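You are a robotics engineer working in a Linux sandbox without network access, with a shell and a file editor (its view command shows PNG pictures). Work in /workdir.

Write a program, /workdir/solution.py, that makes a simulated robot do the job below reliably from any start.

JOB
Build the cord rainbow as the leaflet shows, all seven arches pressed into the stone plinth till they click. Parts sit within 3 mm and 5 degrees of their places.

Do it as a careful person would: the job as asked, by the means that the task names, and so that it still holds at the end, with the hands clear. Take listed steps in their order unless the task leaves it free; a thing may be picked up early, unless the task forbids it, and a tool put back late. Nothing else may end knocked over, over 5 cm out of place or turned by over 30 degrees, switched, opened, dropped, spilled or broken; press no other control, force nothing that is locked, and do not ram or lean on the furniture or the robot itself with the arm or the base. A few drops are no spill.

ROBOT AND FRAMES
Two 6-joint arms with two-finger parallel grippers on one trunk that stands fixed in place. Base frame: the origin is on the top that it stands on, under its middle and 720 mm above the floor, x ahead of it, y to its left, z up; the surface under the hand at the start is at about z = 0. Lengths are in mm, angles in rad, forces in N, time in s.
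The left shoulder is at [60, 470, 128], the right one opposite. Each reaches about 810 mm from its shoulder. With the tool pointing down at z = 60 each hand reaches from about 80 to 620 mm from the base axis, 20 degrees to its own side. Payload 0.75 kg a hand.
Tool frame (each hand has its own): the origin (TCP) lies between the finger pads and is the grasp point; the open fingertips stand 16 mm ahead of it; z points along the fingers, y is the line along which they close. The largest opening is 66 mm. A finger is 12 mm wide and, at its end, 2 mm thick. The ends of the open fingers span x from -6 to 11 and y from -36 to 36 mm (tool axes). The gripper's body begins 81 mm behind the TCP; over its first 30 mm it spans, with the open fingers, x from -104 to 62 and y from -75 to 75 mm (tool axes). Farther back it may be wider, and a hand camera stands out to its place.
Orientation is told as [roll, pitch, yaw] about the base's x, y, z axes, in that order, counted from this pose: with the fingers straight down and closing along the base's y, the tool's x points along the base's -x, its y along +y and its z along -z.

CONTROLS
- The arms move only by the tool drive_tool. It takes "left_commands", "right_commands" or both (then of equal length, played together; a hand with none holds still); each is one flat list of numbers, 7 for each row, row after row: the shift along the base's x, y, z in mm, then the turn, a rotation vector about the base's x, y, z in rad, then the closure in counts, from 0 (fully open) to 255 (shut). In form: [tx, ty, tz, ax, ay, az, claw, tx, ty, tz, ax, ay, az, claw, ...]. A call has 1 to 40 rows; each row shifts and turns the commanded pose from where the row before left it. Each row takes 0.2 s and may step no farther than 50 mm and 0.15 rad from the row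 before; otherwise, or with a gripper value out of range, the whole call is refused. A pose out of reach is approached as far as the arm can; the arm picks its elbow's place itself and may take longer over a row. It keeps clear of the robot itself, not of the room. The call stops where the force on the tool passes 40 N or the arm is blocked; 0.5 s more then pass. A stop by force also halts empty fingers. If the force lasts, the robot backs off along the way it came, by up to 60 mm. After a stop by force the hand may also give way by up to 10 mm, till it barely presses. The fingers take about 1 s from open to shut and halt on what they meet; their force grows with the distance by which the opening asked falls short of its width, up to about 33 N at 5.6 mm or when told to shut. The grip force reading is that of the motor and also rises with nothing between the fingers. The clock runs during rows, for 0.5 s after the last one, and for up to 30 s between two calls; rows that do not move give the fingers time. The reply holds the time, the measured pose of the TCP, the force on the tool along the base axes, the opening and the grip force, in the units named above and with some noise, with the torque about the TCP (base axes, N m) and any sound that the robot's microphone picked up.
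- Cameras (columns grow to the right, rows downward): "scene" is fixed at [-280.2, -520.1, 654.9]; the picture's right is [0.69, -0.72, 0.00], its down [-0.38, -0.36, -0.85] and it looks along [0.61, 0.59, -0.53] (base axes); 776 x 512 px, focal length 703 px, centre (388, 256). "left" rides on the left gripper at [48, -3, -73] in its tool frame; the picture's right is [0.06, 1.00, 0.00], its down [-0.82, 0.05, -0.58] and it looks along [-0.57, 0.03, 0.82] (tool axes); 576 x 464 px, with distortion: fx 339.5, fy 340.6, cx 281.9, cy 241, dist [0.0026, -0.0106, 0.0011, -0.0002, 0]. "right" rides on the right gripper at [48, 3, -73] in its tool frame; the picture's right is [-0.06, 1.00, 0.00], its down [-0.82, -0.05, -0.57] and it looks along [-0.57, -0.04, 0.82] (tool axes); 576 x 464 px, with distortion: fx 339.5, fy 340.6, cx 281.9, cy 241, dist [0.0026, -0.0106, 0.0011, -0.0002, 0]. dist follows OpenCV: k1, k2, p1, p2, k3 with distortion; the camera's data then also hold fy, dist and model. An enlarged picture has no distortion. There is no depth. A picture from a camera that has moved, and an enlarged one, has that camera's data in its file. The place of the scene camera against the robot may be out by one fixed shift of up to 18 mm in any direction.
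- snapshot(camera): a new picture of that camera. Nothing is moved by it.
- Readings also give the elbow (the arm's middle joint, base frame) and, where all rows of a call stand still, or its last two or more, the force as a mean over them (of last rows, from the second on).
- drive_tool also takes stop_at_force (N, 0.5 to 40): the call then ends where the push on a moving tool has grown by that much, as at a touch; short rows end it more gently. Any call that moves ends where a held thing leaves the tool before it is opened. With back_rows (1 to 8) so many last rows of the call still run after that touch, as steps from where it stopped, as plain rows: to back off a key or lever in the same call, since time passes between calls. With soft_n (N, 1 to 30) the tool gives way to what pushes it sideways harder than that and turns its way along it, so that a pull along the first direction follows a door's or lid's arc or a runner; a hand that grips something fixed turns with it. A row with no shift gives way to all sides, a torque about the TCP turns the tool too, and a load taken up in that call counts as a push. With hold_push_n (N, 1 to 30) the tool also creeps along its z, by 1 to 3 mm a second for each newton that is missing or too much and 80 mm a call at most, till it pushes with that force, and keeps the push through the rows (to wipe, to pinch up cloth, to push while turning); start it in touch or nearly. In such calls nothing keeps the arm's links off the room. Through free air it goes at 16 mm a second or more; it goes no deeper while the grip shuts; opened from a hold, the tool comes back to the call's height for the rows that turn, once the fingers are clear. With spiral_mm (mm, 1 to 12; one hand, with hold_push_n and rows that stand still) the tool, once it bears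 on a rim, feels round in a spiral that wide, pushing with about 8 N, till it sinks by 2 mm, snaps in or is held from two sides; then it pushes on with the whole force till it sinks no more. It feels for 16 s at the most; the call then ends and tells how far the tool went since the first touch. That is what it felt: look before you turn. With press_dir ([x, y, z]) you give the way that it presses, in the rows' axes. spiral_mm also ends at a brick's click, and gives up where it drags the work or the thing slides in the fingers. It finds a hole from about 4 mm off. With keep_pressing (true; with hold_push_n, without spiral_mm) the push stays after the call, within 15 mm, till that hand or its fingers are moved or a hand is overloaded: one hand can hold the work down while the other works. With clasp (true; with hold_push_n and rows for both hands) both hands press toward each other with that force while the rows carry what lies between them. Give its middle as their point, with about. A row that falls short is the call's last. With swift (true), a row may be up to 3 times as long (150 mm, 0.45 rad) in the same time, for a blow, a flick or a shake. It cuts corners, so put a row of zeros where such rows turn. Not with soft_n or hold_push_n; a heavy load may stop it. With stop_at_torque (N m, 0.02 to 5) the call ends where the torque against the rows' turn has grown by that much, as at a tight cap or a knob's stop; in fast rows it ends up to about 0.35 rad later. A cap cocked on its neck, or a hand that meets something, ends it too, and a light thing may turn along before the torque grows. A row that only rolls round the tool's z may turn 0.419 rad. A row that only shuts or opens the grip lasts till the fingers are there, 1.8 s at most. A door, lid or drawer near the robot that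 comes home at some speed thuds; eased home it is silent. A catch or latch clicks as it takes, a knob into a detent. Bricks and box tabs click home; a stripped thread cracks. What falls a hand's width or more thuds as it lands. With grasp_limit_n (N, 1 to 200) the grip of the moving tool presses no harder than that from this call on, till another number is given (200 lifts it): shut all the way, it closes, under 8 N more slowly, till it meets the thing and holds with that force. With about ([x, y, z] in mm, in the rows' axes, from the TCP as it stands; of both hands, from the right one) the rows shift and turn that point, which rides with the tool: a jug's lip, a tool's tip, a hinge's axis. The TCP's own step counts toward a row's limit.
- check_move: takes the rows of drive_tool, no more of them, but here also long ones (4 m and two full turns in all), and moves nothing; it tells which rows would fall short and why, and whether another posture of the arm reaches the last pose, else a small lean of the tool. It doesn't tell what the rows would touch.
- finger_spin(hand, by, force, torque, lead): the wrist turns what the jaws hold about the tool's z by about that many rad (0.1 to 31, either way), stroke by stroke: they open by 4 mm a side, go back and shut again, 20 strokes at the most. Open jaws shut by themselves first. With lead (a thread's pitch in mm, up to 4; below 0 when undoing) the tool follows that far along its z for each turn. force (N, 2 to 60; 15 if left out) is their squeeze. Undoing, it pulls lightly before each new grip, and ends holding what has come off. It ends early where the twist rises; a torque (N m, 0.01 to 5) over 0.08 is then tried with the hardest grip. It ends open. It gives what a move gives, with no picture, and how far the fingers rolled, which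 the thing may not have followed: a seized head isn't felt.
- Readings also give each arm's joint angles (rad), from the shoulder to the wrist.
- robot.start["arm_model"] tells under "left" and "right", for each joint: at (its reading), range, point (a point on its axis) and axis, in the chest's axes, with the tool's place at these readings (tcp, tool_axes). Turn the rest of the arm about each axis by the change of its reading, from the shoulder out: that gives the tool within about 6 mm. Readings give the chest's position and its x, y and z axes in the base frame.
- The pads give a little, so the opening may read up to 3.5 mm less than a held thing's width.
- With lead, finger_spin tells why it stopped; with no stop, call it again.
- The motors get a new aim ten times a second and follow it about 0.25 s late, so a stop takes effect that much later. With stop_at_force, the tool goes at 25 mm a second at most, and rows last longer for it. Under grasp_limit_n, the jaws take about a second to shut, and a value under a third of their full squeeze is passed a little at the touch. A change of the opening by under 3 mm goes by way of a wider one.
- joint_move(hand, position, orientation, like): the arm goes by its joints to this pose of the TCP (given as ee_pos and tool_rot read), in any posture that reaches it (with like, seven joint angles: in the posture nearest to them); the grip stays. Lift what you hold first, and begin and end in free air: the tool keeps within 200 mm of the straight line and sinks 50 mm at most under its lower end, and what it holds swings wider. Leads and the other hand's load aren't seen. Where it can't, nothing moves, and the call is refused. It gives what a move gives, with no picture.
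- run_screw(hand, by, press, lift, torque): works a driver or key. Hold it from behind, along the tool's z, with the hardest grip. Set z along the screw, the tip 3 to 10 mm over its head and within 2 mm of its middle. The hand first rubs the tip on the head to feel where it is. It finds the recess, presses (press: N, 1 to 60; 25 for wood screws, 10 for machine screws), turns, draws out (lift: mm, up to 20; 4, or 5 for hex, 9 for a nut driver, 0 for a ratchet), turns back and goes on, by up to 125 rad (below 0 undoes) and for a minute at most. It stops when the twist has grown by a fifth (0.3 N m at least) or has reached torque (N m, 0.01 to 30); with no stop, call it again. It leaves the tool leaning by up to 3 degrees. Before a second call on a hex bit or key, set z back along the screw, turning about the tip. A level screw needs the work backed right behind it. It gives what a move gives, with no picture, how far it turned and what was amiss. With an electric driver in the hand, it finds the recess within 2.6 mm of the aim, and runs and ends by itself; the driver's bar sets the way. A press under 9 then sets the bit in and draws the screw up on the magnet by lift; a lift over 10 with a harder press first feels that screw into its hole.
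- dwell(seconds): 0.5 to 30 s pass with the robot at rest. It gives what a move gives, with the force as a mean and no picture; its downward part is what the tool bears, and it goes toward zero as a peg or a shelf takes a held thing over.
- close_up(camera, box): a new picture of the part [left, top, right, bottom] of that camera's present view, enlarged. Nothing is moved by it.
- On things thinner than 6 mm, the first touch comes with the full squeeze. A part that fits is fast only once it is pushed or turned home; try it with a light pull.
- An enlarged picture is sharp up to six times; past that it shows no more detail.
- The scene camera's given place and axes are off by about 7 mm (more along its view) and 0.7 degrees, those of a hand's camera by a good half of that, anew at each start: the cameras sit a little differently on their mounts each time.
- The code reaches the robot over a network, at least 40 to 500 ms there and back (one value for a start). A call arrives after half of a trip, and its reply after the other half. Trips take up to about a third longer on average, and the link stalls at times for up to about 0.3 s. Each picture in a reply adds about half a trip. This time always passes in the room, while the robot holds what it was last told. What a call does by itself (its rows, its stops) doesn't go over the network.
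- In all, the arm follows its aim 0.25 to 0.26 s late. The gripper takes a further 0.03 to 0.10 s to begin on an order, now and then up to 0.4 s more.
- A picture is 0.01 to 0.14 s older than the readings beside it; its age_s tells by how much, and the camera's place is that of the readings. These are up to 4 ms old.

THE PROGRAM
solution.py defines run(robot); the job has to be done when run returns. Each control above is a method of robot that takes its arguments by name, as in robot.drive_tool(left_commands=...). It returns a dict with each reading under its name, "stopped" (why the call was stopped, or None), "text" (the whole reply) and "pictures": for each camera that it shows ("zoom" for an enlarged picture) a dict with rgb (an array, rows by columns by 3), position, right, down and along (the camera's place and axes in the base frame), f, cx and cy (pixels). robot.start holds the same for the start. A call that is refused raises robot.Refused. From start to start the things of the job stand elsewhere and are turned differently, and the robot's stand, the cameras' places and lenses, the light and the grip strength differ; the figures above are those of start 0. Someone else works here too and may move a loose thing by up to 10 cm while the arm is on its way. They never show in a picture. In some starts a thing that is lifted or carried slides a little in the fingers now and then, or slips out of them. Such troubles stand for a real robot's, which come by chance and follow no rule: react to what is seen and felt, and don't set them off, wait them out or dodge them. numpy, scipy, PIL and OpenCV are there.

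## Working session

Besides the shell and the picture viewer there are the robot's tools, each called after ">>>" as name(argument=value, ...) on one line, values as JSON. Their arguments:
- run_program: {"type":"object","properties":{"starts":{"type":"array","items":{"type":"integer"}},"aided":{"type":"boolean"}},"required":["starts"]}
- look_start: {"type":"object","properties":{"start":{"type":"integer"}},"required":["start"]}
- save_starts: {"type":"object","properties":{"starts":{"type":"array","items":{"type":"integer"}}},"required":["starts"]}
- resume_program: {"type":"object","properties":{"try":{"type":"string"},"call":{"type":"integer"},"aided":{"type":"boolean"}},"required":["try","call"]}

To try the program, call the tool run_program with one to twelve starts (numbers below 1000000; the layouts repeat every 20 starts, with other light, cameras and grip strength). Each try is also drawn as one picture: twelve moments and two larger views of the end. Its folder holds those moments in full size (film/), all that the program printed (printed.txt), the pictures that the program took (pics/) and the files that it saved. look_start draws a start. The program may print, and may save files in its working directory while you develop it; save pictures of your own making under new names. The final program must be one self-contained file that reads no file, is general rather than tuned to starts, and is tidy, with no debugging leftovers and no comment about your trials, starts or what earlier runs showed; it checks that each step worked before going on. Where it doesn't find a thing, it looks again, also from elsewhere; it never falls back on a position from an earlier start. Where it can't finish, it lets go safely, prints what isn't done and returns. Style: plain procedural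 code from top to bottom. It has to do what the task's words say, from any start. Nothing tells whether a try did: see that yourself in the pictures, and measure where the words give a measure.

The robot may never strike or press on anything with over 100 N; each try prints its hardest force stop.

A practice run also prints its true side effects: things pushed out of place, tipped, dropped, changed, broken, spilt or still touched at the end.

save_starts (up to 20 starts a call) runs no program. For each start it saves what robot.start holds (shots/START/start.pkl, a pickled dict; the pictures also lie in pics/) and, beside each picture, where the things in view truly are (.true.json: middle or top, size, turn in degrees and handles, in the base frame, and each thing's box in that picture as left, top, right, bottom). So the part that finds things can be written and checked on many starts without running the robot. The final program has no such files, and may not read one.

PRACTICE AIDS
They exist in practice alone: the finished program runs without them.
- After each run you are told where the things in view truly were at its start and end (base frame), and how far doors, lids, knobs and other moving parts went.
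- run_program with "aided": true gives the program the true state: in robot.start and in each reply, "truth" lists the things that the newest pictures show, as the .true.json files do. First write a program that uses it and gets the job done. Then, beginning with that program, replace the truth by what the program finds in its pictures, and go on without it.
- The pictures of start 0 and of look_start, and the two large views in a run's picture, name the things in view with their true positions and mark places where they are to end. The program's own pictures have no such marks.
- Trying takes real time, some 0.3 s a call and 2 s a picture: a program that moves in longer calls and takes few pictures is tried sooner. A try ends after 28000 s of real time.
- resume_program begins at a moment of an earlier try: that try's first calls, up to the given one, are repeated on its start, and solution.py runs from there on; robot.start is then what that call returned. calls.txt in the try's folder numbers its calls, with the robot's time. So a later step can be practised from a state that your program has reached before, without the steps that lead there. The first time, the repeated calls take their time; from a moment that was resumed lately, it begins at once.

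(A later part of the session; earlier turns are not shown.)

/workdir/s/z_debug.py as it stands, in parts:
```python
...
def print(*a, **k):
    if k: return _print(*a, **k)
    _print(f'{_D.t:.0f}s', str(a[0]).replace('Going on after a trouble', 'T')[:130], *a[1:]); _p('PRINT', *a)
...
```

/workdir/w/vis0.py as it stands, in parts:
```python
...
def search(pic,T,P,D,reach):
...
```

```bash
cd /workdir/s; cat b_see.py
```

```text
# ---------------------------------------------------------------- pictures

def project(picture, points):
    """The pixels of points that are given in the camera's frame."""
    depth = np.maximum(points[..., 2], 1)
    x, y = points[..., 0] / depth, points[..., 1] / depth
    if 'dist' in picture:
        k1, k2, p1, p2, k3 = picture['dist']
        r = np.minimum(x * x + y * y, 2)
        gain = 1 + r * (k1 + r * (k2 + r * k3))
        x, y = (x * gain + 2 * p1 * x * y + p2 * (r + 2 * x * x),
                y * gain + p1 * (r + 2 * y * y) + 2 * p2 * x * y)
    return vector(picture['f'] * x + picture['cx'], picture.get('fy', picture['f']) * y + picture['cy']) - .5


def rays(picture, pixels):
    """The directions of pixels, in the camera's frame."""
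    K = np.array([[picture['f'], 0, picture['cx'] - .5],
                  [0, picture.get('fy', picture['f']), picture['cy'] - .5], [0, 0, 1]])
    if not len(pixels):
        return np.zeros((0, 3))
    xy = cv2.undistortPoints(np.array(pixels, float).reshape(-1, 1, 2), K,
                             np.array(picture.get('dist', np.zeros(5)), float))[:, 0]
    return np.c_[xy, np.ones(len(xy))]


def on_level(picture, pixels, z):
    """The points at height z that these pixels show."""
    camera = camera_pose(picture)
    directions = rays(picture, pixels) @ camera[:3, :3].T
    return camera[:3, 3] + directions * ((z - camera[2, 3]) / np.minimum(directions[:, 2:], -.01))


def in_picture(picture, points, border=4):
    pixels, size = project(picture, points), np.array(picture['rgb'].shape[1::-1])
    return ((pixels > border) & (pixels < size - 1 - border)).all(-1) & (points[..., 2] > 30)


def stated_pose(picture):
    axes = np.array([picture['right'], picture['down'], picture['along']]).T
    return pose(Rotation.from_matrix(axes).as_matrix(), picture['position'])


def ask(control, **arguments):
    """Calls the robot and listens: a catch snaps as it takes and pops as it lets go."""
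    try:
        reply = getattr(w.robot, control)(**arguments)
    except w.robot.Refused as refusal:
        raise Trouble(f'{control} was refused: {refusal}')
    heard = ' '.join(re.findall('heard.*', reply['text']))
    w.clicks += heard.count('snap') - heard.count('pop')
    return reply


def take(camera, around=None):
    """A new picture, enlarged to the points `around` if there are any."""
    picture = None
    if around is not None:
        lens = dict(w.lens[camera], camera=camera, q=w.q[camera])
        size = np.array(lens['rgb'].shape[1::-1])
        pixels = np.clip(project(lens, place(inverse(camera_pose(lens)), around)), 0, size)
        half = size * max((np.ptp(pixels, axis=0) / size).max() * .56, 1 / 12)
        if half[0] < .45 * size[0]:
            middle = np.clip((pixels.min(0) + pixels.max(0)) / 2, half, size - half)
            box = [int(v) for v in np.r_[middle - half, middle + half]]
            picture = ask('close_up', camera=camera, box=box)['pictures']['zoom']
    if picture is None:
        picture = ask('snapshot', camera=camera)['pictures'][camera]
    q = joints(camera, stated_pose(picture) @ inverse(w.mount[camera]))
    return dict(picture, camera=camera, q=q, arms=np.vstack([present_balls(hand) for hand in HANDS]))


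def colours(picture):
    return np.float32(picture['rgb'] * w.balance[picture['camera']])


def stone_colours(picture):
    """The colours at some places on the plinth's top, each divided by its green."""
    points = place(inverse(camera_pose(picture)) @ plinth_pose(), vector(*grid(range(-110, 111, 10), (-20, 20)), 0))
    column, row = project(picture, points[in_picture(picture, points)]).astype(int).T
    found = cv2.blur(np.float32(picture['rgb']), (3, 3))[row, column]
    return found / np.maximum(found[:, 1:2], 1)


def likeness(rgb, k):
    """Above zero where a colour is that of arch k."""
    hue, tolerance, least = COLOURS[k]
    hsv = cv2.cvtColor(np.ascontiguousarray(rgb, np.float32), cv2.COLOR_RGB2HSV)
    off = abs((hsv[..., 0] - hue + 180) % 360 - 180)
    chroma = hsv[..., 1] * hsv[..., 2]
    return np.minimum.reduce([1 - off / tolerance, 4 * (hsv[..., 1] - least), (chroma - 7) / 10])


# ---------------------------------------------------------------- edges and middle lines

def profiles(picture, points, directions, sideways, offsets, spread):
    """The colours across lines, at these offsets, as a mean over a short stretch of each line."""
    along = np.linspace(-spread, spread, 5)[:, None, None, None] * directions[:, None]
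    pixels = project(picture, points[:, None] + sideways[:, None] * offsets[:, None] + along)
    found = cv2.remap(colours(picture), np.float32(pixels.reshape(-1, len(offsets), 2)), None,
                      cv2.INTER_LINEAR, borderMode=cv2.BORDER_REPLICATE)
    return found.reshape(5, len(points), len(offsets), 3).mean(0)


def find_edges(picture, points, directions, sideways, reach, pixel, dark_inside):
    """How far sideways of each point the clearest edge lies, or NaN."""
    step = pixel / 4
    offsets = np.arange(-int(reach / step) - 6, int(reach / step) + 7) * step
    grey = profiles(picture, points, directions, sideways, offsets, min(.7 * pixel, .5)).mean(2)
    rise = gaussian_filter1d(grey, 3, axis=1, order=1) * 4
    strength = np.where(dark_inside[:, None], rise, abs(rise))
    best, row = strength[:, 6:-6].argmax(1) + 6, np.arange(len(points))
    a, b, c = (strength[row, best + i] for i in (-1, 0, 1))
    found = offsets[best] + step * np.clip(.5 * (a - c) / np.minimum(a - 2 * b + c, -1e-6), -1, 1)
    return np.where((b >= a) & (b >= c) & (b > 2), found, np.nan)


def find_middles(picture, points, directions, sideways, reach, pixel, k):
    """How far sideways of each point the middle of a cord of colour k lies, or NaN."""
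    step, rim = .2, int((CORD + 3 + 2 * pixel) / .2)
    offsets = np.arange(-int(reach / step) - rim, int(reach / step) + rim + 1) * step
    inside = np.float32(likeness(profiles(picture, points, directions, sideways, offsets, 1.8), k) > 0)
    match = 2 * uniform_filter1d(inside, int(2 * CORD / step)) - uniform_filter1d(inside, 2 * rim)
    best, row = match[:, rim:-rim].argmax(1) + rim, np.arange(len(points))
    good, ends = match[row, best] > .8, []
    for side in (-1, 1):
        index = best[:, None] + side * np.arange(rim + 1)
        last = (inside[row[:, None], index] - .5).cumsum(1).argmax(1)
        good &= last < rim
        ends.append(offsets[index[row, last]])
    good &= abs(ends[1] - ends[0] - 1.9 * CORD) < 1 + 2.3 * pixel
    return np.where(good, (ends[0] + ends[1]) / 2, np.nan)


def find_holes(picture, size):
    """The row of holes, of about that size in pixels: their places along it and their pixels."""
    grey = cv2.GaussianBlur(picture['rgb'].astype(np.float32).mean(2), (0, 0), .7)
    disc = cv2.getStructuringElement(cv2.MORPH_ELLIPSE, (int(size * 1.8) | 1,) * 2)
    ground = cv2.morphologyEx(grey, cv2.MORPH_CLOSE, disc)
    _, _, stats, pixels = cv2.connectedComponentsWithStats(np.uint8((grey < .75 * ground) & (ground > 30)))
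    area, box = stats[:, 4], stats[:, 2:4]
    pixels = pixels[(area > .1 * size ** 2) & (area < 2 * size ** 2)
                    & (area > .45 * box.prod(1)) & (box.max(1) < 2 * size)]
    if len(pixels) < 10:
        return None
    spots, best = on_level(picture, pixels, PLINTH_TOP)[:, :2], {}
    for i, j in zip(*np.nonzero(np.triu(abs(cdist(spots, spots) - 41) < 9))):  # the inner pair
        row = {6: i, 7: j}
        for last, other, numbers in ((i, j, range(5, -1, -1)), (j, i, range(8, 14))):
            step = (spots[last] - spots[other]) * 14 / 40
            for number in numbers:
                misses = length(spots - spots[last] - step)
                if misses.min() > 2.5:
                    break
                row[number] = misses.argmin()
                step, last = .6 * step + .4 * (spots[row[number]] - spots[last]), row[number]
        best = max(best, row, key=len)
    if len(best) < 11:
        return None
    return HOLES[sorted(best)], pixels[[best[number] for number in sorted(best)]]


# ---------------------------------------------------------------- the filter

def forget(part, doubt):
    """Starts a part of the state anew."""
    w.x[part], w.cov[part, :], w.cov[:, part] = 0, 0, 0
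    w.cov[part, part] = np.diag(np.square(doubt))


def loosen(part, doubt):
    w.cov[part, part] += np.diag(np.square(doubt))


def part_to_track(name, picture):
    """'plinth', 'fingers', the number of a seated arch, or for the arch being worked on: 'arch',
    or 'near arch' where little of it may be in view."""
    part = SimpleNamespace(name=name, k=None, noise=.1, least=25)
    if name == 'plinth':
        part.points, part.directions, part.dark_inside = plinth_edges()
        # where a side shows only narrowly, its lower edge could be taken for the upper one
        to_eye = unit((inverse(plinth_pose()) @ camera_pose(picture))[:3, 3] - part.points)
        side = PLINTH_TOP * (to_eye * np.cross(part.directions, (0, 0, 1))).sum(1)
        part.limit = np.where(part.dark_inside, 3., np.where(side > -1, np.minimum(side - 3, 9), 9))
        part.pose = plinth_pose
    elif name == 'fingers':
        part.points, part.directions = finger_edges(w.width[picture['camera']])
        part.pose, part.limit = lambda x: tool_pose(picture['camera'], picture['q'], x), 20.
        part.dark_inside, part.least = np.ones(len(part.points), bool), 32
    else:
        seated = isinstance(name, int)
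        part.k, part.limit, part.least = name if seated else w.k, 25., 8 * (name == 'arch')
        part.points, part.directions = arch_line(part.k, 3.5, FERRULE + 3)
        part.pose, part.noise = (lambda x: seat_pose(name, x), 1.) if seated else (arch_pose, .2)
    return part


def visible(picture, part, x):
    """Which points of a part nothing covers; for a cord, both its sides have to be free."""
    if part.name == 'fingers':
        return np.ones(len(part.points), bool)
    camera, T = camera_pose(picture, x), part.pose(x)
    eye, points = camera[:3, 3], place(T, part.points)
    others = [standing_balls(part.k), picture['arms']]
    if w.holder and part.k != w.k:
        others.append(balls_at(arch_pose(x), arch_balls(w.k)))
    others = np.vstack(others) + (0, 0, 0, 1.5)
    if part.k is None:
        framed = in_picture(picture, place(inverse(camera), points))
        return framed & ~hidden(eye, points, others) & (part.limit > 1)
    sideways, free = unit(np.cross(part.directions @ T[:3, :3].T, points - eye)), True
    for side in (points - (CORD + 1.5) * sideways, points + (CORD + 1.5) * sideways):
        free &= in_picture(picture, place(inverse(camera), side)) & ~hidden(eye, side, others)
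        free &= ~hidden(eye, side, balls_at(T, arch_balls(part.k)), behind_too=True)
    return free


def find_marks(picture, part, states, cov, least_reach):
    """Measures a part. Each mark is a plane through the camera on which one of its points lies."""
    seen = nudge(states[:, SHAKE]) @ inverse(camera_pose(picture, states)) @ part.pose(states)
    points, directions = place(seen, part.points), part.directions @ seen[0, :3, :3].T
    sideways = unit(np.cross(points[0], directions))
    slopes = ((points[1:] - points[0]) * sideways).sum(-1) / .01
    doubt = 3 * np.sqrt((slopes * (cov @ slopes)).sum(0))
    free = visible(picture, part, states[0])
    use = free & (np.maximum(doubt, least_reach) < part.limit)
    marks = SimpleNamespace(part=part, free=free, found=use, points=part.points[:0], normals=part.points[:0],
                            pixel=1., reach=least_reach)
    if not use.any():
        return marks
    points, directions, sideways = points[0, use], directions[use], sideways[use]
    marks.pixel = np.median(points[:, 2]) / picture['f']
    marks.reach = max(np.percentile(doubt[use], 80), least_reach)
    reach = marks.reach + 2 * marks.pixel + .5
    if part.k is None:
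        offsets = find_edges(picture, points, directions, sideways, reach, marks.pixel, part.dark_inside[use])
    else:
        offsets = find_middles(picture, points, directions, sideways, reach + 1, marks.pixel, part.k)
    marks.found = np.flatnonzero(use)[np.isfinite(offsets)]
    marks.points = part.points[marks.found]
    marks.normals = unit(np.cross(points + sideways * offsets[:, None], directions))[np.isfinite(offsets)]
    return marks


def hole_marks(picture, holes):
    """The marks that a row of holes gives: two planes for each hole."""
    along, pixels = holes
    ends = project(picture, place(inverse(camera_pose(picture)) @ plinth_pose(), vector([-100, 100], 0, 0)))
    along = along * np.sign((ends[1] - ends[0]) @ (pixels[-1] - pixels[0]))
    normals = np.vstack([unit(np.cross(rays(picture, pixels), axis)) for axis in np.eye(3)[:2]])
    return SimpleNamespace(part=part_to_track('plinth', picture), points=vector(np.tile(along, 2), 0, 0),
                           normals=normals, pixel=1., reach=2.)


def misses(picture, marks, states):
    seen = nudge(states[:, SHAKE]) @ inverse(camera_pose(picture, states)) @ marks.part.pose(states)
    return (place(seen, marks.points) * marks.normals).sum(-1)


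def fits(picture, marks, x):
    """Whether enough of a part lies on its marks. An arch slid along its bow lacks only a leg."""
    close, tolerance = np.zeros(len(marks.free), bool), .2 + 2 * marks.part.noise + .7 * marks.pixel
    close[marks.found] = abs(misses(picture, marks, x[None])[0]) < tolerance
    legs = (np.s_[:6], np.s_[-6:]) if marks.part.name == 'arch' else ()
    return (close.sum() >= max(marks.part.least, .45 * marks.free.sum() - 1)
            and all(close[leg].sum() > .5 * marks.free[leg].sum() - 2 for leg in legs))


def track(picture, names, holes=None):
    """Fits these parts to the picture. Returns those that don't fit; if all do, the state is updated."""
    forget(SHAKE, [.15] * 3 + [.0004] * 3)
    root, size = np.linalg.cholesky(w.cov), len(w.x)
    probes = np.vstack([np.zeros(size), .01 * root.T])
    parts, change, cov = [part_to_track(name, picture) for name in names], np.zeros(size), np.eye(size)
    all_marks = [hole_marks(picture, holes)] if holes else None
    for number in range(6):
        if number or not holes:
            least = [m.reach / 2.5 for m in all_marks] if number > bool(holes) else [0] * len(parts)
            all_marks = [find_marks(picture, part, w.x + root @ change + probes, cov, reach)
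                         for part, reach in zip(parts, least)]
        noise = np.concatenate([np.full(len(m.points), m.part.noise + .3 * m.pixel + m.reach / 6) for m in all_marks])
        for tolerance in (30, 4, 1.5, 1.5):
            errors = np.hstack([misses(picture, m, w.x + root @ change + probes) for m in all_marks]) / noise
            slopes, weights = (errors[1:] - errors[0]) / .01, 1 / (1 + (errors[0] / tolerance) ** 2)
            cov = np.linalg.inv(np.eye(size) + (slopes * weights) @ slopes.T)
            change -= cov @ (change + slopes @ (weights * errors[0]))
    x = w.x + root @ change
    bad = [m.part.name for m in all_marks if not fits(picture, m, x)]
    w.last_fit = (all_marks, x, change @ change)  # DEBUG
    if not bad and change @ change > 60:
        bad = list(names)
    if not bad:
        w.x, w.cov = x, root @ cov @ root.T
    return bad


# ---------------------------------------------------------------- searching by colour

def cord_map(picture, k):
    """For each pixel, how deep it lies in a patch of colour k; below zero outside of one."""
    if k not in picture.setdefault('maps', {}):
        mask = np.uint8(likeness(cv2.GaussianBlur(colours(picture), (0, 0), .8), k) > 0)
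        mask = cv2.medianBlur(mask, 3)
        picture['maps'][k] = cv2.distanceTransform(mask, cv2.DIST_L2, 5) - cv2.distanceTransform(1 - mask, cv2.DIST_L2, 5)
    return picture['maps'][k]


def on_cord(picture, k, points):
    """For points in the camera's frame, how well each lies on the middle of a cord of colour k."""
    radius = CORD * picture['f'] / np.maximum(points[..., 2], 30)
    depth = cord_map(picture, k)
    thickest = cv2.dilate(depth, np.ones((2 * int(min(np.median(radius), 25)) + 5,) * 2))
    where = np.moveaxis(project(picture, points)[..., ::-1], -1, 0)
    depth, thickest = (map_coordinates(m, where, order=1, cval=-99) / radius for m in (depth, thickest))
    return np.exp(-np.minimum(depth - .9, 0) ** 2) * (thickest > .45) * (thickest < 1.9) * (points[..., 2] > 30)


def match(pictures, k, poses):
    """For each pose and picture, the share of arch k's line that lies on a cord of its colour."""
    line = arch_line(k, HEIGHTS[k] / 8, FERRULE + 3)[0]
    return vector(*[on_cord(p, k, place(inverse(camera_pose(p)) @ poses, line)).mean(1) for p in pictures])


def best_match(pictures, k, poses, spread):
    """The pose near these that matches best, and its share in each picture."""
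    for scale in (1, 1, .6, .35, .2):
        best = poses[np.argsort(-match(pictures, k, poses).sum(1))[:25]]
        changes = w.random.normal(size=(20 * len(best), 6)) * spread * scale
        poses = np.vstack([best, np.repeat(best, 20, 0) @ nudge(changes)])
    shares = match(pictures, k, poses)
    return poses[shares.sum(1).argmax()], shares[shares.sum(1).argmax()]


def ridge(picture, k):
    """The pixels along the middle of the patches of colour k."""
    depth = cord_map(picture, k)
    return np.argwhere((depth > 1.2) & (depth > cv2.dilate(depth, np.ones((3, 3))) - .6))[:, ::-1]


def search_standing(pictures, k, level):
    """The best pose for arch k upright on that level, and its share in each picture."""
    z = level + HEIGHTS[k]
    spots = np.vstack([on_level(picture, ridge(picture, k), z) for picture in pictures])
    spots = np.unique(np.round(spots[:, :2] / 7) * 7, axis=0)
    spots = w.random.permutation(spots[(abs(spots - (275, 0)) < (325, 750)).all(1)])[:700]
    if not len(spots):
        return None, np.zeros(len(pictures))
    poses = shift(*spots.T, z)[:, None] @ turn('z', np.arange(16) * np.pi / 16)
    return best_match(pictures, k, poses.reshape(-1, 4, 4), 4 * STANDING)


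def triangles(corners):
    """The sides' lengths and a pose for each three points."""
    a, b, c = np.moveaxis(corners, 1, 0)
    x, z = unit(b - a), unit(np.cross(b - a, c - a))
    return vector(length(b - a), length(c - a), length(c - b)), pose(vector(x, np.cross(z, x), z), (a + b + c) / 3)


def search_anyhow(pictures, k):
    """The best pose for arch k, however it lies or leans, and its share in each picture."""
    cloud = []
    for source in pictures:
        directions = rays(source, w.random.permutation(ridge(source, k))[:300])
        if len(directions):
            points = place(camera_pose(source), directions[:, None] * np.arange(120, 560, 2.5)[:, None])
            votes = sum(on_cord(p, k, place(inverse(camera_pose(p)), points)) for p in pictures) * (points[..., 2] > 0)
            cloud += list(points[np.arange(len(points)), votes.argmax(1)][votes.max(1) > 2.4])
    if len(cloud) < 10:
        return None, np.zeros(len(pictures))
    seen_sides, seen = triangles(w.random.choice(cloud, (20000, 3)))
    own_sides, own = triangles(w.random.choice(arch_line(k, 2, FERRULE + 3)[0], (20000, 3)))
    misfit, nearest = cKDTree(own_sides).query(seen_sides, distance_upper_bound=4)
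    good = np.flatnonzero(np.isfinite(misfit) & (seen_sides.min(1) > .45 * RADII[k])
                          & (seen_sides.sum(1) > 2.04 * seen_sides.max(1)))[:5000]
    if not len(good):
        return None, np.zeros(len(pictures))
    spread = np.r_[2, 2, 2, np.full(3, 3 / HEIGHTS[k])]
    bow = best_match(pictures, k, seen[good] @ inverse(own[nearest[good]]), spread)[0]
    slides = shift(z=-RADII[k]) @ turn('y', np.arange(72) * np.pi / 36) @ shift(z=RADII[k])
    return best_match(pictures, k, bow @ slides, spread)
```

```bash
cd /workdir/s; cat c_plan.py; cat z_debug.py
```

```text
# ---------------------------------------------------------------- planning

MARGIN = 22.        # kept from everything on the way
CANOPY = 165.       # no arch stands higher; an empty hand travels above it
TIP_MIDDLE = 3.     # of the pads, along the tool's x
PICK_WIDTH = 22.    # opening of the fingers between the arches of a rack
HAND_OVER_COST = 130.  # a grip has to be this much better to be worth a change of hands
HOVER = HEIGHTS * .25 + 46  # an arch this far above its seat is clear of the one below


def travel(a, b):
    return length((a - b) * LEVERS)


def obstacles(hand, skip=None):
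    other = OTHER[hand]
    arm = arm_balls(other, true_joints(other), w.width[other], held_balls(other))
    return np.vstack([standing_balls(skip), plinth_balls(), arm + (0, 0, 0, 15)])


def gap(balls, others):
    """For each stack of balls, its least distance from the others."""
    nearest = (cdist(balls[..., :3].reshape(-1, 3), others[:, :3]) - others[:, 3]).min(1)
    return (nearest.reshape(balls.shape[:-1]) - balls[..., 3]).min(-1)


def clearance(hand, q, others, floor):
    """For each posture, the room to the obstacles, to the floor and to where leaflets may lean."""
    balls = arm_balls(hand, q, w.width[hand], held_balls(hand))
    x, _, z, radius = np.moveaxis(balls, -1, 0)
    return vector(gap(balls, others), (z - radius).min(-1) - floor,
                  (np.maximum(345 + .35 * z - x, z - 265) - radius).min(-1))


def plan_route(hand, goal):
    """Postures that lead to the goal clear of everything, by two other postures at most."""
    start, others = true_joints(hand), obstacles(hand)
    floor = RACK_TOP if w.holder == hand else CANOPY
    at_ends = clearance(hand, np.array([start, goal]), others, floor) - 2
    known = {}

    def free(i, j):
        if (i, j) not in known:
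            q = np.linspace(nodes[i], nodes[j], int(travel(nodes[i], nodes[j]) / 15) + 2)
            from_start, from_goal = (at + travel(q, end)[:, None] * (.15, .3, 0)
                                     for at, end in zip(at_ends, (start, goal)))
            need = np.minimum(np.minimum(from_start, from_goal), MARGIN)
            known[i, j] = all((clearance(hand, q[part], others, floor) >= need[part]).all()
                              for part in (np.s_[len(q) // 2 % 4::4], np.s_[:]))
        return known[i, j]

    nodes = np.array([start, goal])
    if free(0, 1):
        return [goal]
    for spread in (50, 110):
        share = np.clip(w.random.uniform(-.4, 1.4, (400, 1)), 0, 1)
        vias = start + share * (goal - start) + spread * (w.random.normal(size=(400, 6)) - (0, 1, 0, 0, 0, 0)) / LEVERS
        vias = vias[room_in_joints(vias) > 0]
        vias = vias[(clearance(hand, vias, others, floor) >= np.minimum(MARGIN, (MARGIN, MARGIN, at_ends[:, 2].min()))).all(1)]
        nodes, known = np.vstack([start, goal, vias[:120]]), {}
        far = travel(nodes[:, None], nodes)
        cost = far[0][:, None] + far + far[1] + 40 * (far > 0)
        checked = 0
        for i, j in zip(*np.unravel_index(np.argsort(cost, axis=None), cost.shape)):
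            if min(i, j) > 1 and free(0, i) and free(j, 1):
                checked += 1
                if i == j or free(i, j):
                    return [nodes[i], goal] if i == j else [nodes[i], nodes[j], goal]
                if checked > 150:
                    break
    raise Trouble(f'no free way for the {hand} hand')


def plan_view(hand, points, distances, slopes, unlike=(), arch=None, extra=None, roll=.5):
    """A posture from which the hand's camera sees the points, from another side than the places
    `unlike`, and an arch in that pose not edge on. extra are balls that will be in the way."""
    n, centre, uniform = 6000, (points.min(0) + points.max(0)) / 2, w.random.uniform
    upside_down = np.array([[0, -1, 0, 0], [-1, 0, 0, 0], [0, 0, -1, 0], [0, 0, 0, 1.]])
    cameras = (shift(*centre) @ turn('z', uniform(-np.pi, np.pi, n)) @ turn('y', np.pi / 2 - uniform(*slopes, n))
               @ shift(z=uniform(*distances, n)) @ upside_down @ turn('z', w.random.normal(0, roll, n))
               @ turn('x', uniform(-.4, .2, n)))
    tools = cameras @ inverse(w.mount[hand])
    q, tips = joints(hand, tools), tools[:, :3, 3]
    good = (room_in_joints(q) > .1) & (tips[:, 0] > 70) & (tips[:, 2] > CANOPY + 35) & (abs(tips[:, 1]) < 520)
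    q, cameras = q[good], cameras[good]
    eyes = cameras[:, :3, 3]
    framed = in_picture(w.lens[hand], place(inverse(cameras), points), 15)
    cost = .25 * travel(q, true_joints(hand)) + 1000 * (1 - framed.mean(1)) + 500 * np.maximum(.9 - q[:, 2], 0)
    for eye in unlike:
        angle = np.arccos(np.clip(unit(eyes - centre) @ unit(eye - centre), -1, 1))
        cost += 600 * np.maximum(1 - angle / .8, 0)
    if arch is not None:
        cost += 1500 * np.maximum(.48 - abs(unit(eyes - centre) @ arch[:3, 1]), 0)
    extra = np.zeros((0, 4)) if extra is None else extra
    others, best = np.vstack([obstacles(hand), extra]), (np.inf, None)
    covers = np.vstack([others[others[:, 2] > CANOPY - 60][:, :4], standing_balls(w.k)])
    for i in np.argsort(cost)[:400]:
        if cost[i] > best[0]:
            break
        if (clearance(hand, q[i], others, CANOPY) > MARGIN + 8).all():
            own = balls_at(links(hand, q[i])[2], gripper_balls(66)) + (0, 0, 0, 2)
            total = cost[i] + 700 * hidden(eyes[i], points, np.vstack([covers, own])).mean()
            best = min(best, (total, i), key=lambda pair: pair[0])
    if best[1] is None:
        raise Trouble(f'no place to look from for the {hand} hand')
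    return q[best[1]]


def clear_of(hand, T, direction, least):
    """The nearest pose beyond `least` in that direction where the hand has room, as far as it reaches."""
    poses = pose(np.eye(3), np.outer(least + np.arange(0, 130, 10), direction)) @ T
    q = joints(hand, poses)
    reached = max(1, int(np.cumprod(room_in_joints(q) > -.1).sum()))
    room = clearance(hand, q[:reached], obstacles(hand, w.k), 0)[:, 0]
    return poses[np.argmax(np.minimum(room, MARGIN) - .2 * np.arange(reached))]


def way_out(hand, k):
    """The direction in which the held arch comes clear of what it stands in or lies among."""
    if arch_pose()[2, 2] > .97:
        return arch_pose()[:3, 2]
    bearing, slope = grid(np.arange(18) * np.pi / 9, (.15, .4, .65, .9, 1.25, np.pi / 2))
    ways = vector(np.cos(slope) * np.cos(bearing), np.cos(slope) * np.sin(bearing), np.sin(slope))
    tools = pose(np.eye(3), ways[:, None] * np.arange(8, 150, 8)[:, None]) @ tool_pose(hand)
    balls = balls_at(tools, np.vstack([held_balls(hand), gripper_balls(12)]))
    room = np.minimum(gap(balls, standing_balls(k)), over_ground(balls))
    room[room_in_joints(joints(hand, tools)) < -.1] = -2
    return ways[np.argmax(np.minimum(room, 12).sum(1) + 6 * np.minimum(room, 0).sum(1) + 10 * slope)]


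# ---------------------------------------------------------------- grips: poses of the tool in an arch's frame

def strain(hand, poses):
    """How awkward each pose of the tool is for the arm; infinite where it does not reach."""
    q = joints(hand, poses)
    room = room_in_joints(q)
    return np.where(room > -.1, 150 * np.maximum(.3 - room, 0) + 1.5 * abs(q[..., 5]), np.inf)


def seating_strain(hand, k, grips):
    """For the arch turned either way round, and each grip: how awkward it is to seat."""
    seats = seat_pose(k) @ turn('z', np.array([[0], [np.pi]])) @ grips
    return np.maximum(strain(hand, seats), strain(hand, shift(z=HOVER[k]) @ seats))


def crown_grips(hand, k):
    """The grips by which this hand can seat arch k, and their costs."""
    pitch, roll, flip, depth = grid(np.radians(np.arange(-30, 31, 6)), np.radians(np.arange(-30, 31, 5)),
                                    (0, np.pi), (7.5, 5.5))
    grips = turn('y', pitch) @ turn('x', roll) @ DOWN @ turn('z', flip) @ shift(-TIP_MIDDLE, 0, depth - FINGERTIP)
    costs = 100 * pitch ** 2 + 150 * roll ** 2 + 4 * (7.5 - depth) + seating_strain(hand, k, grips).min(0)
    if k:
        below = balls_at(shift(z=HEIGHTS[k - 1] - HEIGHTS[k]), arch_balls(k - 1))
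        costs += 12 * np.maximum(1.5 - gap(balls_at(grips, gripper_balls(2 * CORD - 1)), below), 0)
    return grips[np.isfinite(costs)], costs[np.isfinite(costs)]


def side_grips(k):
    """Grips across the cord, and their costs: the best leave the crown free for the other hand."""
    arc, around, pitch, flip, depth = grid(np.linspace(-1, 1, 16), np.radians(np.arange(-180, 180, 15)),
                                           np.radians([-40, -20, 0, 20, 40]), (0, np.pi), (4.5, 7.))
    points, directions = arch_line(k, 1, FERRULE + 4)
    index = np.int32((arc + 1) / 2 * (len(points) - 1))
    on_line = pose(np.eye(3), points[index]) @ turn('y', np.arctan2(-directions[index, 2], directions[index, 0]))
    grips = (on_line @ turn('x', around) @ turn('y', pitch) @ DOWN @ turn('z', flip)
             @ shift(-TIP_MIDDLE, 0, depth - FINGERTIP))
    good = abs(grips[:, 1, 2]) > .6
    in_the_way = (length(points[index]) < 28 + .2 * RADII[k]) | (grips[:, 2, 2] < -.45)
    costs = 60 * pitch ** 2 + 2 * (7 - depth) + 12 * abs(abs(arc) - .6) + 60 * in_the_way
    return grips[good], costs[good]


def plan_grasp(k, arch, grips_of):
    """Of the grips and costs of each hand, the best for the arch where it is: cost, hand and grip."""
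    around = np.vstack([standing_balls(k), balls_at(arch, arch_balls(k)) - (0, 0, 0, 3)])
    best = np.inf, None, None
    for hand, (grips, costs) in grips_of.items():
        tools = arch @ grips
        costs = costs + 60 * np.maximum(tools[:, 2, 2] + .85, 0) + np.maximum.reduce(
            [strain(hand, T) for T in (tools, tools @ shift(z=-45), shift(z=35) @ tools)])
        costs += 60 * sum(length(tools[:, :3, 3] - spot) < 20 for spot in w.tried)
        good = np.flatnonzero(np.isfinite(costs) & (tools[:, 2, 2] < -.35))
        good = good[np.argsort(costs[good])]
        for some in np.split(good, range(100, len(good), 100)):
            if not len(some) or costs[some[0]] > best[0]:
                break
            balls = arm_balls(hand, joints(hand, tools[some]), PICK_WIDTH)
            room, ground = gap(balls, around), over_ground(balls)
            total = (costs[some] + 1.5 * np.maximum(7 - room, 0) ** 2 + 50 * np.maximum(2.5 - room, 0)
                     + 4 * np.maximum(2.5 - ground, 0) ** 2)
            total[(room < -3) | (ground < -1)] = np.inf
            if total.min() < best[0]:
                best = total.min(), hand, grips[some[total.argmin()]]
    return best


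def plan_hand_over(grips, costs):
    """A posture in which the holder offers its arch, and one of these grips for the other hand."""
    giver, taker, n = w.holder, OTHER[w.holder], 30000
    if not len(grips):
        return None
    held = inverse(w.arch @ nudge(w.x[ARCH]))
    apart = gap(balls_at(grips, gripper_balls(PICK_WIDTH)), balls_at(held, gripper_balls(PICK_WIDTH)))
    costs = costs + .3 * np.maximum(14 - apart, 0) ** 2 + np.where(apart < 3, np.inf, 0)
    chosen = w.random.choice(np.argsort(costs)[:30], n)
    rotations = Rotation.from_quat(w.random.normal(size=(n, 4))).as_matrix()
    arches = pose(rotations, w.random.uniform((170, -130, 230), (340, 170, 380), (n, 3)))
    giving, taking = arches @ held, arches @ grips[chosen]
    costs = costs[chosen] + 20 * (giving[:, 2, 2] + taking[:, 2, 2]) + sum(
        strain(hand, T @ shift(z=back)) for hand, T in ((giver, giving), (taker, taking)) for back in (0, -50))
    things = np.vstack([standing_balls(), plinth_balls()])
    for i in np.argsort(costs)[:min(np.isfinite(costs).sum(), 300)]:
        q, other = joints(giver, giving[i]), joints(taker, taking[i])
        arms = arm_balls(giver, q, PICK_WIDTH), arm_balls(taker, other, PICK_WIDTH)
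        if (gap(arms[0][-11:], arms[1]) > MARGIN and gap(arms[1][-11:], arms[0]) > MARGIN
                and (clearance(giver, q, things, RACK_TOP) > MARGIN).all()
                and (clearance(taker, other, things, CANOPY - 20) > MARGIN).all()):
            return q, grips[chosen[i]]
    return None




# ================================================================ DEBUG (practice only)
import pickle, traceback, time as _time
np.set_printoptions(precision=1, suppress=True, linewidth=220)
_D = SimpleNamespace(t=0., n=0, truth={}, log=None, saved=0, lag=[], drops=0, faked=0)
_MODE = '@MODE@'
def _p(*a):
    print(f'{_D.t:6.1f} #{_D.n}', *a, file=_D.log, flush=True)
_print = print
def print(*a, **k):
    if k: return _print(*a, **k)
    _print(f'{_D.t:.0f}s', str(a[0]).replace('Going on after a trouble', 'T')[:130], *a[1:]); _p('PRINT', *a)
class _Robot:
    def __init__(s, r): s.r, s.start = r, r.start
    def __getattr__(s, name):
        f = getattr(s.r, name)
        def g(**k):
            r = f(**k); _D.n += 1; _D.t = r.get('time', _D.t)
            for l in r['text'].splitlines():
                if l.startswith('heard') or 'short' in l or 'left the' in l: _p('TEXT', l[:200])
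            if r.get('stopped'): _p('STOPPED', r['stopped'], {h: (r[h + '_ee_pos'], r[h + '_ft_force']) for h in HANDS})
            if 'left_ft_force' in r: _D.last = r
            for t in r.get('truth', []):
                if not any(s in t['name'] for s in ('arch', 'plinth', 'leaflet')): continue
                key = t['name'] + (str(t['size'][0]) if 'rack' in t['name'] else '')
                now = np.r_[t['centre'], t.get('yaw', 0), t.get('tilt', 0)]
                old = _D.truth.get(key)
                mine = t['name'].startswith(NAMES[w.k]) if hasattr(w, 'k') else False
                if old is None and 'leaflet' in key: _p('TRUTH', key, now)
                if old is not None and abs(old - now).max() > 1.5 and not (mine and (w.holder or w.seated > w.k)) and 'leaflet' not in key: _p('TRUTH CHANGE', key, old, '->', now)
                if old is None or abs(old - now).max() > 1.5 or mine: _D.truth[key] = now
            return r
        return g
def _overlay(pic, name):
    marks, x, sur = w.last_fit; im = np.ascontiguousarray(pic['rgb'][..., ::-1]).astype(np.uint8)
    for k in marks:
        T = nudge(x[SHAKE]) @ inverse(camera_pose(pic, x)) @ k.part.pose(x)
        for p in project(pic, place(T, k.part.points)): cv2.circle(im, (int(p[0] + .5), int(p[1] + .5)), 1, (0, 0, 0), -1)
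        for p, d in zip(project(pic, place(T, k.points)), misses(pic, k, x[None])[0]):
            cv2.circle(im, (int(p[0] + .5), int(p[1] + .5)), 1, (255, 255, 255) if abs(d) < .2 + 2 * k.part.noise + .7 * k.pixel else (255, 0, 255), -1)
    cv2.imwrite(name, im)
def _state():
    return pickle.dumps({k: v for k, v in vars(w).items() if k not in ('robot', 'last_fit', 'lens')})
def _slim(p): return {k: v for k, v in p.items() if k != 'maps'}
_track = track
def track(picture, names, holes=None):
    st = _state(); before = w.x.copy()
    tips0 = place(inverse(plinth_pose()) @ arch_pose(), pin_tips(w.k))
    bad = _track(picture, names, holes)
    marks, x, sur = w.last_fit
    s = ''
    for k in marks:
        c = np.zeros(len(k.free), bool); c[k.found] = abs(misses(picture, k, x[None])[0]) < .2 + 2 * k.part.noise + .7 * k.pixel
        s += f"{k.part.name}:{c.sum()}/{len(k.points)}/{k.free.sum()} "
        if k.part.name == 'arch': s += f"legs {c[:6].sum()}/{k.free[:6].sum()},{c[-6:].sum()}/{k.free[-6:].sum()} "
    s += f'sur{sur:.0f}'
    if 'arch' in names or 'near arch' in names:
        tips = place(inverse(plinth_pose()) @ arch_pose(), pin_tips(w.k))
        s += f' dtips {(tips - tips0).ravel()}'
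        if w.holder: s += f' held {(w.arch @ nudge(w.x[ARCH]))[:3, 3]} {np.degrees(w.x[ARCH][3:])}'
    _p('track', picture['camera'][0], 'holes' if holes else '', 'BAD ' + str(bad) if bad else 'ok', s)
    if bad and _D.saved < 14:
        _D.saved += 1; _overlay(picture, f'bad_{_D.n}_{_D.saved}.png')
        pickle.dump((st, _slim(picture), names, holes), open(f'bad_{_D.n}_{_D.saved}.pkl', 'wb'))
    return bad
_search = search_anyhow
def search_anyhow(pictures, k):
    pickle.dump((_state(), [_slim(p) for p in pictures], k, _D.truth.get(NAMES[k] + ' cord arch')), open(f'lying_{_D.n}.pkl', 'wb'))
    T, sh = _search(pictures, k)
    _p('search_anyhow', np.round(sh * 100), None if T is None else f'{place(T, vector([0], 0, -(HEIGHTS[k] + PIN - CORD) / 2))[0]} tilt {np.degrees(np.arccos(T[2, 2])):.0f}', 'truth', _D.truth.get(NAMES[k] + ' cord arch'))
    return T, sh
_follow = follow
def follow(hand, path, *a, **k):
    q0, aim0 = w.q[hand].copy(), w.aim[hand].copy()
    _follow(hand, path, *a, **k)
    _D.lag.append((hand, q0, aim0, np.array(path), w.aim[hand].copy(), w.q[hand].copy(), a, k, w.holder == hand, w.k, _D.last[hand + '_ft_force'], _D.last[hand + '_wrist_torque'], _D.n))
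_straight = straight
def straight(hand, T, speed=8., learn=True):
    d0 = difference(tool_pose(hand), T)
    _straight(hand, T, speed, learn)
    d = difference(T, tool_pose(hand))
    s = ''
    if w.holder == hand:
        tips = place(inverse(plinth_pose()) @ arch_pose(), pin_tips(w.k)); tips = tips[np.argsort(tips[:, 0])]
        if abs(tips[:, 1]).max() < 20: s = f'pins {(tips - pin_tips(w.k) * [1, 1, 0]).ravel()}'
    _p('straight', hand[0], f'{length(d0[:3]):.1f} err', d[:3], f'{np.degrees(length(d[3:])):.1f}deg', s, 'F', _D.last[hand + '_ft_force'], 'w', w.width[hand])
_go = go
def go(hand, goal):
    if 'drop' in _MODE and w.holder == hand and _D.drops < 2 and w.k in _D.drop_at:
        _D.drop_at.remove(w.k); _D.drops += 1
        q = true_joints(hand); route = plan_route(hand, goal); share = _D.rng.uniform(0, 1.0)
        _go(hand, q + share * (route[0] - q) if len(route) == 1 else route[0])
        _p('FORCED DROP', w.k, arch_pose()[:3, 3]); w.claw[hand] = 100; drive(hand, [], 5)
    _go(hand, goal); T = tool_pose(hand); d = difference(links(hand, goal)[2], T)
    _p('go', hand[0], T[:3, 3], 'err', d[:3], f'{np.degrees(length(d[3:])):.1f}deg', 'w', w.width[hand])
_build = build
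def build():
    if 'pop' in _MODE and w.seated in _D.pop_at and not w.holder:
        _D.pop_at.remove(w.seated); k = w.k = w.seated - 1; hand = _D.seater; _p('FORCED POP', k)
        park(OTHER[hand]); grips, costs = crown_grips(hand, k); grip = grips[np.argmin(costs + 1000 * abs(grips[:, 1, 2]))]
        above = shift(z=40) @ seat_pose(k) @ grip; open_to(hand, PICK_WIDTH); go(hand, joints(hand, above)); settle(hand, above, 1.5)
        around = seat_pose(k) @ grip @ shift(z=14 * min(k, _D.rng.integers(1, 4)) / -grip[2, 2]); settle(hand, around, 1); open_to(hand, 0)
        c = w.clicks
        for z in (2, 4, 6):
            straight(hand, shift(z=z) @ around, 1, learn=False)
            if w.clicks < c: break
        open_to(hand, PICK_WIDTH); straight(hand, above); print(f'popped {c - w.clicks}')
    _build()
_insert = insert
def insert(hand, k):
    _D.seater = hand; _insert(hand, k)
def _fake(what):
    a, r = _D.rng.uniform(0, 7), _D.rng.uniform(15, 100)
    centre = plinth_pose()[:3, 3] if what == 'plinth' else w.loose[w.k][:3, 3]
    M = shift(r * np.cos(a), r * np.sin(a), 0) @ shift(*centre) @ turn('z', _D.rng.normal(0, .2)) @ shift(*-centre)
    if what == 'plinth': w.plinth = M @ w.plinth
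    else:
        for k in w.loose:
            if k % 2 == w.k % 2: w.loose[k], w.slots[k] = M @ w.loose[k], M @ w.slots[k]
    print(f'faked {what} {w.k} by {r:.0f}')
_watch = watch
def watch(hand, k, unlike=()):
    if 'move' in _MODE and k == _D.move_at[0]: _D.move_at[0] = -1; _fake('plinth')
    _watch(hand, k, unlike)
_pick = pick
def pick(k):
    if 'move' in _MODE and k == _D.move_at[1] and k in w.loose: _D.move_at[1] = -1; _fake('rack')
    _pick(k)
_check_held = check_held
def check_held(hand, k):
    if 'late' in _MODE and k in _D.drop_at and _D.rng.uniform() < .4:
        _D.drop_at.remove(k); _p('FORCED DROP', k, pins_off(k)); w.claw[hand] = 180; drive(hand, [], 4)
    return _check_held(hand, k)
_open_to = open_to
def open_to(hand, width):
    T = tool_pose(hand); c = w.claw[hand]; _open_to(hand, width)
    if c != w.claw[hand]: _p('open', hand[0], width, '->', w.width[hand], _D.last[hand + '_gripper_force'], 'shifted', (inverse(T) @ tool_pose(hand))[:3, 3])
def _wrap(name, show=lambda r, *a: ''):
    f = globals()[name]
    def g(*a, **k):
        _p('>', name, *[x for x in a if isinstance(x, (str, int))])
        r = f(*a, **k); s = show(r, *a)
        if s: _p('<', name, s)
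        return r
    globals()[name] = g
_K = np.r_[[1000] * 9, [1] * 9, [1000] * 3]
_wrap('calibrate', lambda r, h: f'{w.x[ARM[h]] * _K} plinth {plinth_pose()[:3, 3]} balance {w.balance[h] * 100}')
_wrap('plan_grasp', lambda r, *a: f'{r[0]:.1f} {r[1]} ' + ('' if r[2] is None else f'at {r[2][:3, 3]} z {r[2][:3, 2] * 100}'))
_wrap('plan_hand_over', lambda r, *a: r and f'{r[0]} at {r[1][:3, 3]} z {r[1][:3, 2] * 100}')
_wrap('spot_arches', lambda r, *a: f'missing {r} ' + str({k: np.round(T[:2, 3]).astype(int).tolist() for k, T in w.loose.items()}))
for _n in ('spot_plinth', 'lower_pins', 'check_held', 'height_over_seat', 'grasp', 'way_out', 'locate'): _wrap(_n, lambda r, *a: str(r))
for _n in ('pick', 'insert', 'press', 'press_home', 'find_plinth', 'find_arches', 'let_go', 'hand_over', 'search_table', 'put_back', 'find_held', 'anchor', 'back_off'): _wrap(_n)
_run = run
def run(robot):
    _D.log = open('log.txt', 'w'); t = _time.process_time()
    _D.rng = np.random.default_rng(int(robot.start['pictures']['scene']['rgb'].sum())); _D.drop_at = list(_D.rng.permutation(7)[:2])
    _D.pop_at = list(_D.rng.permutation([2, 3, 4, 5, 6])[:2]); _D.move_at = list(_D.rng.integers(0, 7, 2))
    r = _Robot(robot); r.Refused = robot.Refused
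    try: _run(r)
    except Exception: _print(traceback.format_exc()[-900:])
    _print(f'END t={_D.t:.0f} calls={_D.n} cpu={_time.process_time() - t:.0f} seated={w.seated} clicks={w.clicks}')
    pickle.dump(_D.lag, open('lag.pkl', 'wb'))
    _D.log.close()
```

```bash
cd /workdir; ls; ls tries 2>/dev/null | tail -30; cat s/lpstat.py
```

```text
__pycache__
pics
runs
s
shots
solution.py
start0
w
import glob,re,sys,numpy as np
for pat in sys.argv[1:]:
  allx,alln,first=[],[],[]
  for f in sorted(glob.glob(f'../runs/{pat}/log.txt')):
    L=open(f).read().splitlines(); out=[]; cur=None
    for i,l in enumerate(L):
        if '> lower_pins' in l: cur=[]
        elif '< lower_pins' in l and cur is not None:
            c=np.array(cur)
            if len(c):
                mx=abs(c[:,[0,3]]).max(); out.append(f'{len(c)}/{mx:.1f}'+('' if 'True' in l else '!')); allx.append(mx); alln.append(len(c))
            cur=None
        elif cur is not None and ' pins [' in l: cur.append([float(v) for v in re.search(r'pins \[(.*?)\]',l).group(1).split()])
    print(f[8:19],*out)
  allx=np.array(allx); print('n',len(allx),'steps',np.mean(alln).round(1),'x>1.5',(allx>1.5).mean().round(2),'x>2',(allx>2).mean().round(2),'x>2.5',(allx>2.5).mean().round(2))
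```

```bash
cd /workdir/runs; ls | tail -40; du -sh .; df -h . | tail -1; python3 - <<'E'
import glob,re
import numpy as np
rows=[]
for f in sorted(glob.glob('01[6-9]*/log.txt')):
    L=open(f).read().splitlines()
    for i,l in enumerate(L):
        if l.endswith('> press left') or l.endswith('> press right') or '> press ' in l:
            prev=[x for x in L[max(0,i-4):i] if ' straight ' in x][-1:]
            nxt=[]
            for x in L[i+1:i+6]:
                if ' straight ' in x or 'TEXT' in x: nxt.append(x)
                elif '>' in x: break
            def s(x):
                if 'TEXT' in x: return 'SNAP' if 'snap' in x else 'pop'
                e=re.search(r'err \[(.*?)\]',x).group(1).split(); F=re.search(r'F \[(.*?)\]',x).group(1).replace(',',' ').split()
                return f'ez {e[2]:>5} Fz {F[2]:>5}'
            if len([x for x in nxt if ' straight ' in x])>1: print(f[:8], ' | '.join(s(x) for x in prev+nxt))
            rows.append(len([x for x in nxt if ' straight ' in x]))
print(np.bincount(rows))
E
```

```text
011_start35
011_start36
011_start37
012_start27
013_start33
014_start40
014_start41
014_start42
014_start50
015_start40
016_start30
016_start31
016_start33
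016_start35
016_start44
016_start46
016_start47
016_start49
016_start52
016_start56
016_start58
016_start59
017_start30
017_start35
017_start44
017_start46
017_start51
017_start56
018_start42
018_start43
018_start45
018_start48
018_start50
018_start53
019_start54
019_start55
019_start57
019_start60
020_start46
021_start46
1.9G	.
/dev/vda        252G  3.5G   78G   5% /
016_star ez   -5. Fz   0.5 | ez   5.1 Fz   5.7 | SNAP | ez    8. Fz  11.5
016_star ez  -0.7 Fz   6.2 | ez    3. Fz  11.7 | SNAP | ez   6.8 Fz  18.2
016_star ez   0.1 Fz  -5.2 | SNAP | ez   3.9 Fz  18.7 | ez   0.6 Fz -10.2
016_star ez  -0.6 Fz   2.6 | ez    4. Fz   4.7 | SNAP | ez   7.2 Fz  13.2
017_star ez   1.4 Fz   5.1 | ez   4.7 Fz   4.6 | SNAP | ez   7.3 Fz   4.7
018_star ez   2.3 Fz   3.1 | ez   4.9 Fz   3.4 | SNAP | ez   7.6 Fz  13.6
018_star ez  -0.3 Fz   2.1 | ez   5.5 Fz  13.3 | ez   9.4 Fz   9.0
018_star ez    1. Fz   6.3 | SNAP | ez   4.9 Fz   4.0 | ez   0.2 Fz  -7.9
019_star ez   0.2 Fz  -0.1 | ez   3.9 Fz   7.4 | SNAP | ez   6.9 Fz  17.9
019_star ez   0.3 Fz  -4.1 | ez   3.1 Fz  12.5 | ez    7. Fz  15.3
019_star ez   0.8 Fz  -3.7 | ez   3.8 Fz  -0.3 | ez   7.6 Fz  14.5
019_star ez  -0.9 Fz  -5.4 | SNAP | ez   2.4 Fz   3.3 | ez    5. Fz   8.9
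019_star ez   0.6 Fz  -2.4 | ez    3. Fz  14.9 | ez   5.1 Fz  14.8
019_star ez   2.1 Fz  -2.5 | SNAP | ez    5. Fz   9.2 | ez   8.2 Fz  14.9
019_star ez   1.4 Fz  -0.9 | SNAP | ez   4.4 Fz   9.1 | ez   6.3 Fz  16.5
019_star ez  -0.7 Fz  -4.1 | SNAP | ez   2.6 Fz   4.0 | ez   6.6 Fz  13.0
019_star ez    0. Fz  -4.1 | SNAP | ez   2.2 Fz  16.5 | ez   4.5 Fz  16.8
019_star ez  -0.4 Fz  -5.8 | SNAP | ez   2.8 Fz   3.4 | ez   4.9 Fz  16.0
019_star ez   0.1 Fz   2.3 | SNAP | ez   3.4 Fz   1.4 | ez   4.4 Fz  15.2
019_star ez   0.5 Fz  -3.2 | SNAP | ez   4.2 Fz  13.9 | ez   5.4 Fz  14.1
019_star ez   1.9 Fz   4.3 | ez   3.9 Fz   8.8 | SNAP | ez   7.7 Fz   8.4
019_star ez    0. Fz  -7.4 | SNAP | ez   3.1 Fz   7.6 | ez   5.3 Fz  17.9
019_star ez   0.9 Fz  -7.0 | ez   4.2 Fz   4.3 | ez   6.1 Fz  18.4
019_star ez  -0.5 Fz  -1.4 | SNAP | ez   2.8 Fz  15.0 | ez   5.7 Fz  16.2
019_star ez   0.7 Fz  -2.0 | SNAP | ez   3.4 Fz  17.0 | ez   5.6 Fz  14.8
019_star ez  -0.1 Fz  -5.5 | SNAP | ez   2.1 Fz  14.4 | ez   5.4 Fz  14.7
019_star ez  -4.2 Fz   4.8 | ez   4.5 Fz   4.5 | ez   8.3 Fz  11.7
019_star ez  -0.2 Fz   2.3 | ez   2.8 Fz   2.9 | ez   7.1 Fz   4.5
019_star ez   0.7 Fz  -3.2 | SNAP | ez   3.2 Fz  14.1 | ez   6.9 Fz   7.5
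019_star ez   0.7 Fz  -3.7 | SNAP | ez   3.5 Fz  14.8 | ez   6.2 Fz  11.4
019_star ez  -0.6 Fz  -3.5 | ez   2.4 Fz   1.1 | ez   5.7 Fz  13.7
019_star ez  -3.6 Fz  -2.5 | SNAP | ez  -0.5 Fz   0.3 | ez   3.5 Fz   3.5
019_star ez   -0. Fz  -4.3 | ez   3.1 Fz   2.7 | ez   6.8 Fz  15.0
019_star ez  -0.3 Fz  -4.8 | ez   2.7 Fz  12.3 | ez   4.6 Fz  12.0
019_star ez  -0.1 Fz  -1.6 | SNAP | ez    3. Fz  11.8 | ez   6.4 Fz  12.7
019_star ez  -0.4 Fz   4.0 | SNAP | ez   3.5 Fz  12.2 | ez   7.2 Fz  15.4
019_star ez   0.6 Fz   3.1 | ez   3.4 Fz   5.3 | ez   6.7 Fz  15.7
019_star ez    0. Fz  -2.6 | ez   3.3 Fz   1.2 | ez   7.1 Fz   8.6
019_star ez   1.7 Fz  10.9 | SNAP | ez   4.6 Fz  16.9 | pop | ez    9. Fz  20.4 | SNAP
019_star ez  -1.3 Fz  -3.6 | ez   3.8 Fz   4.9 | SNAP | ez   7.1 Fz  13.8
019_star ez  -0.2 Fz   4.5 | SNAP | ez   2.7 Fz  11.5 | ez   5.6 Fz  16.3
019_star ez   0.4 Fz  -1.3 | SNAP | ez   3.4 Fz   5.1 | ez   7.2 Fz  12.7
019_star ez  -0.2 Fz  -3.0 | SNAP | ez   1.2 Fz   6.9 | ez   4.4 Fz  17.4
019_star ez   2.5 Fz  11.0 | ez   6.3 Fz  12.6
019_star ez  -0.7 Fz  -1.5 | SNAP | ez   2.4 Fz   0.0 | ez   4.9 Fz  10.1
019_star ez   0.1 Fz   1.3 | ez   2.1 Fz   9.9 | ez   3.6 Fz  11.0 | SNAP
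019_star ez   0.3 Fz   2.0 | SNAP | ez   1.7 Fz   7.2 | ez   3.2 Fz  11.1
019_star ez  -0.3 Fz   6.5 | ez   2.1 Fz  13.6 | ez   3.5 Fz  13.3
019_star ez  -0.3 Fz  -6.0 | ez   2.7 Fz   3.3 | ez   5.7 Fz  11.8
019_star ez  -0.7 Fz   4.5 | SNAP | ez    1. Fz  10.1 | ez    5. Fz  16.2
019_star ez   -0. Fz  -5.3 | ez   2.4 Fz   4.9 | ez   6.3 Fz  17.3
019_star ez  -0.4 Fz  -5.1 | SNAP | ez   1.7 Fz   4.4 | ez   5.6 Fz  18.5
[  8 180  52]
```

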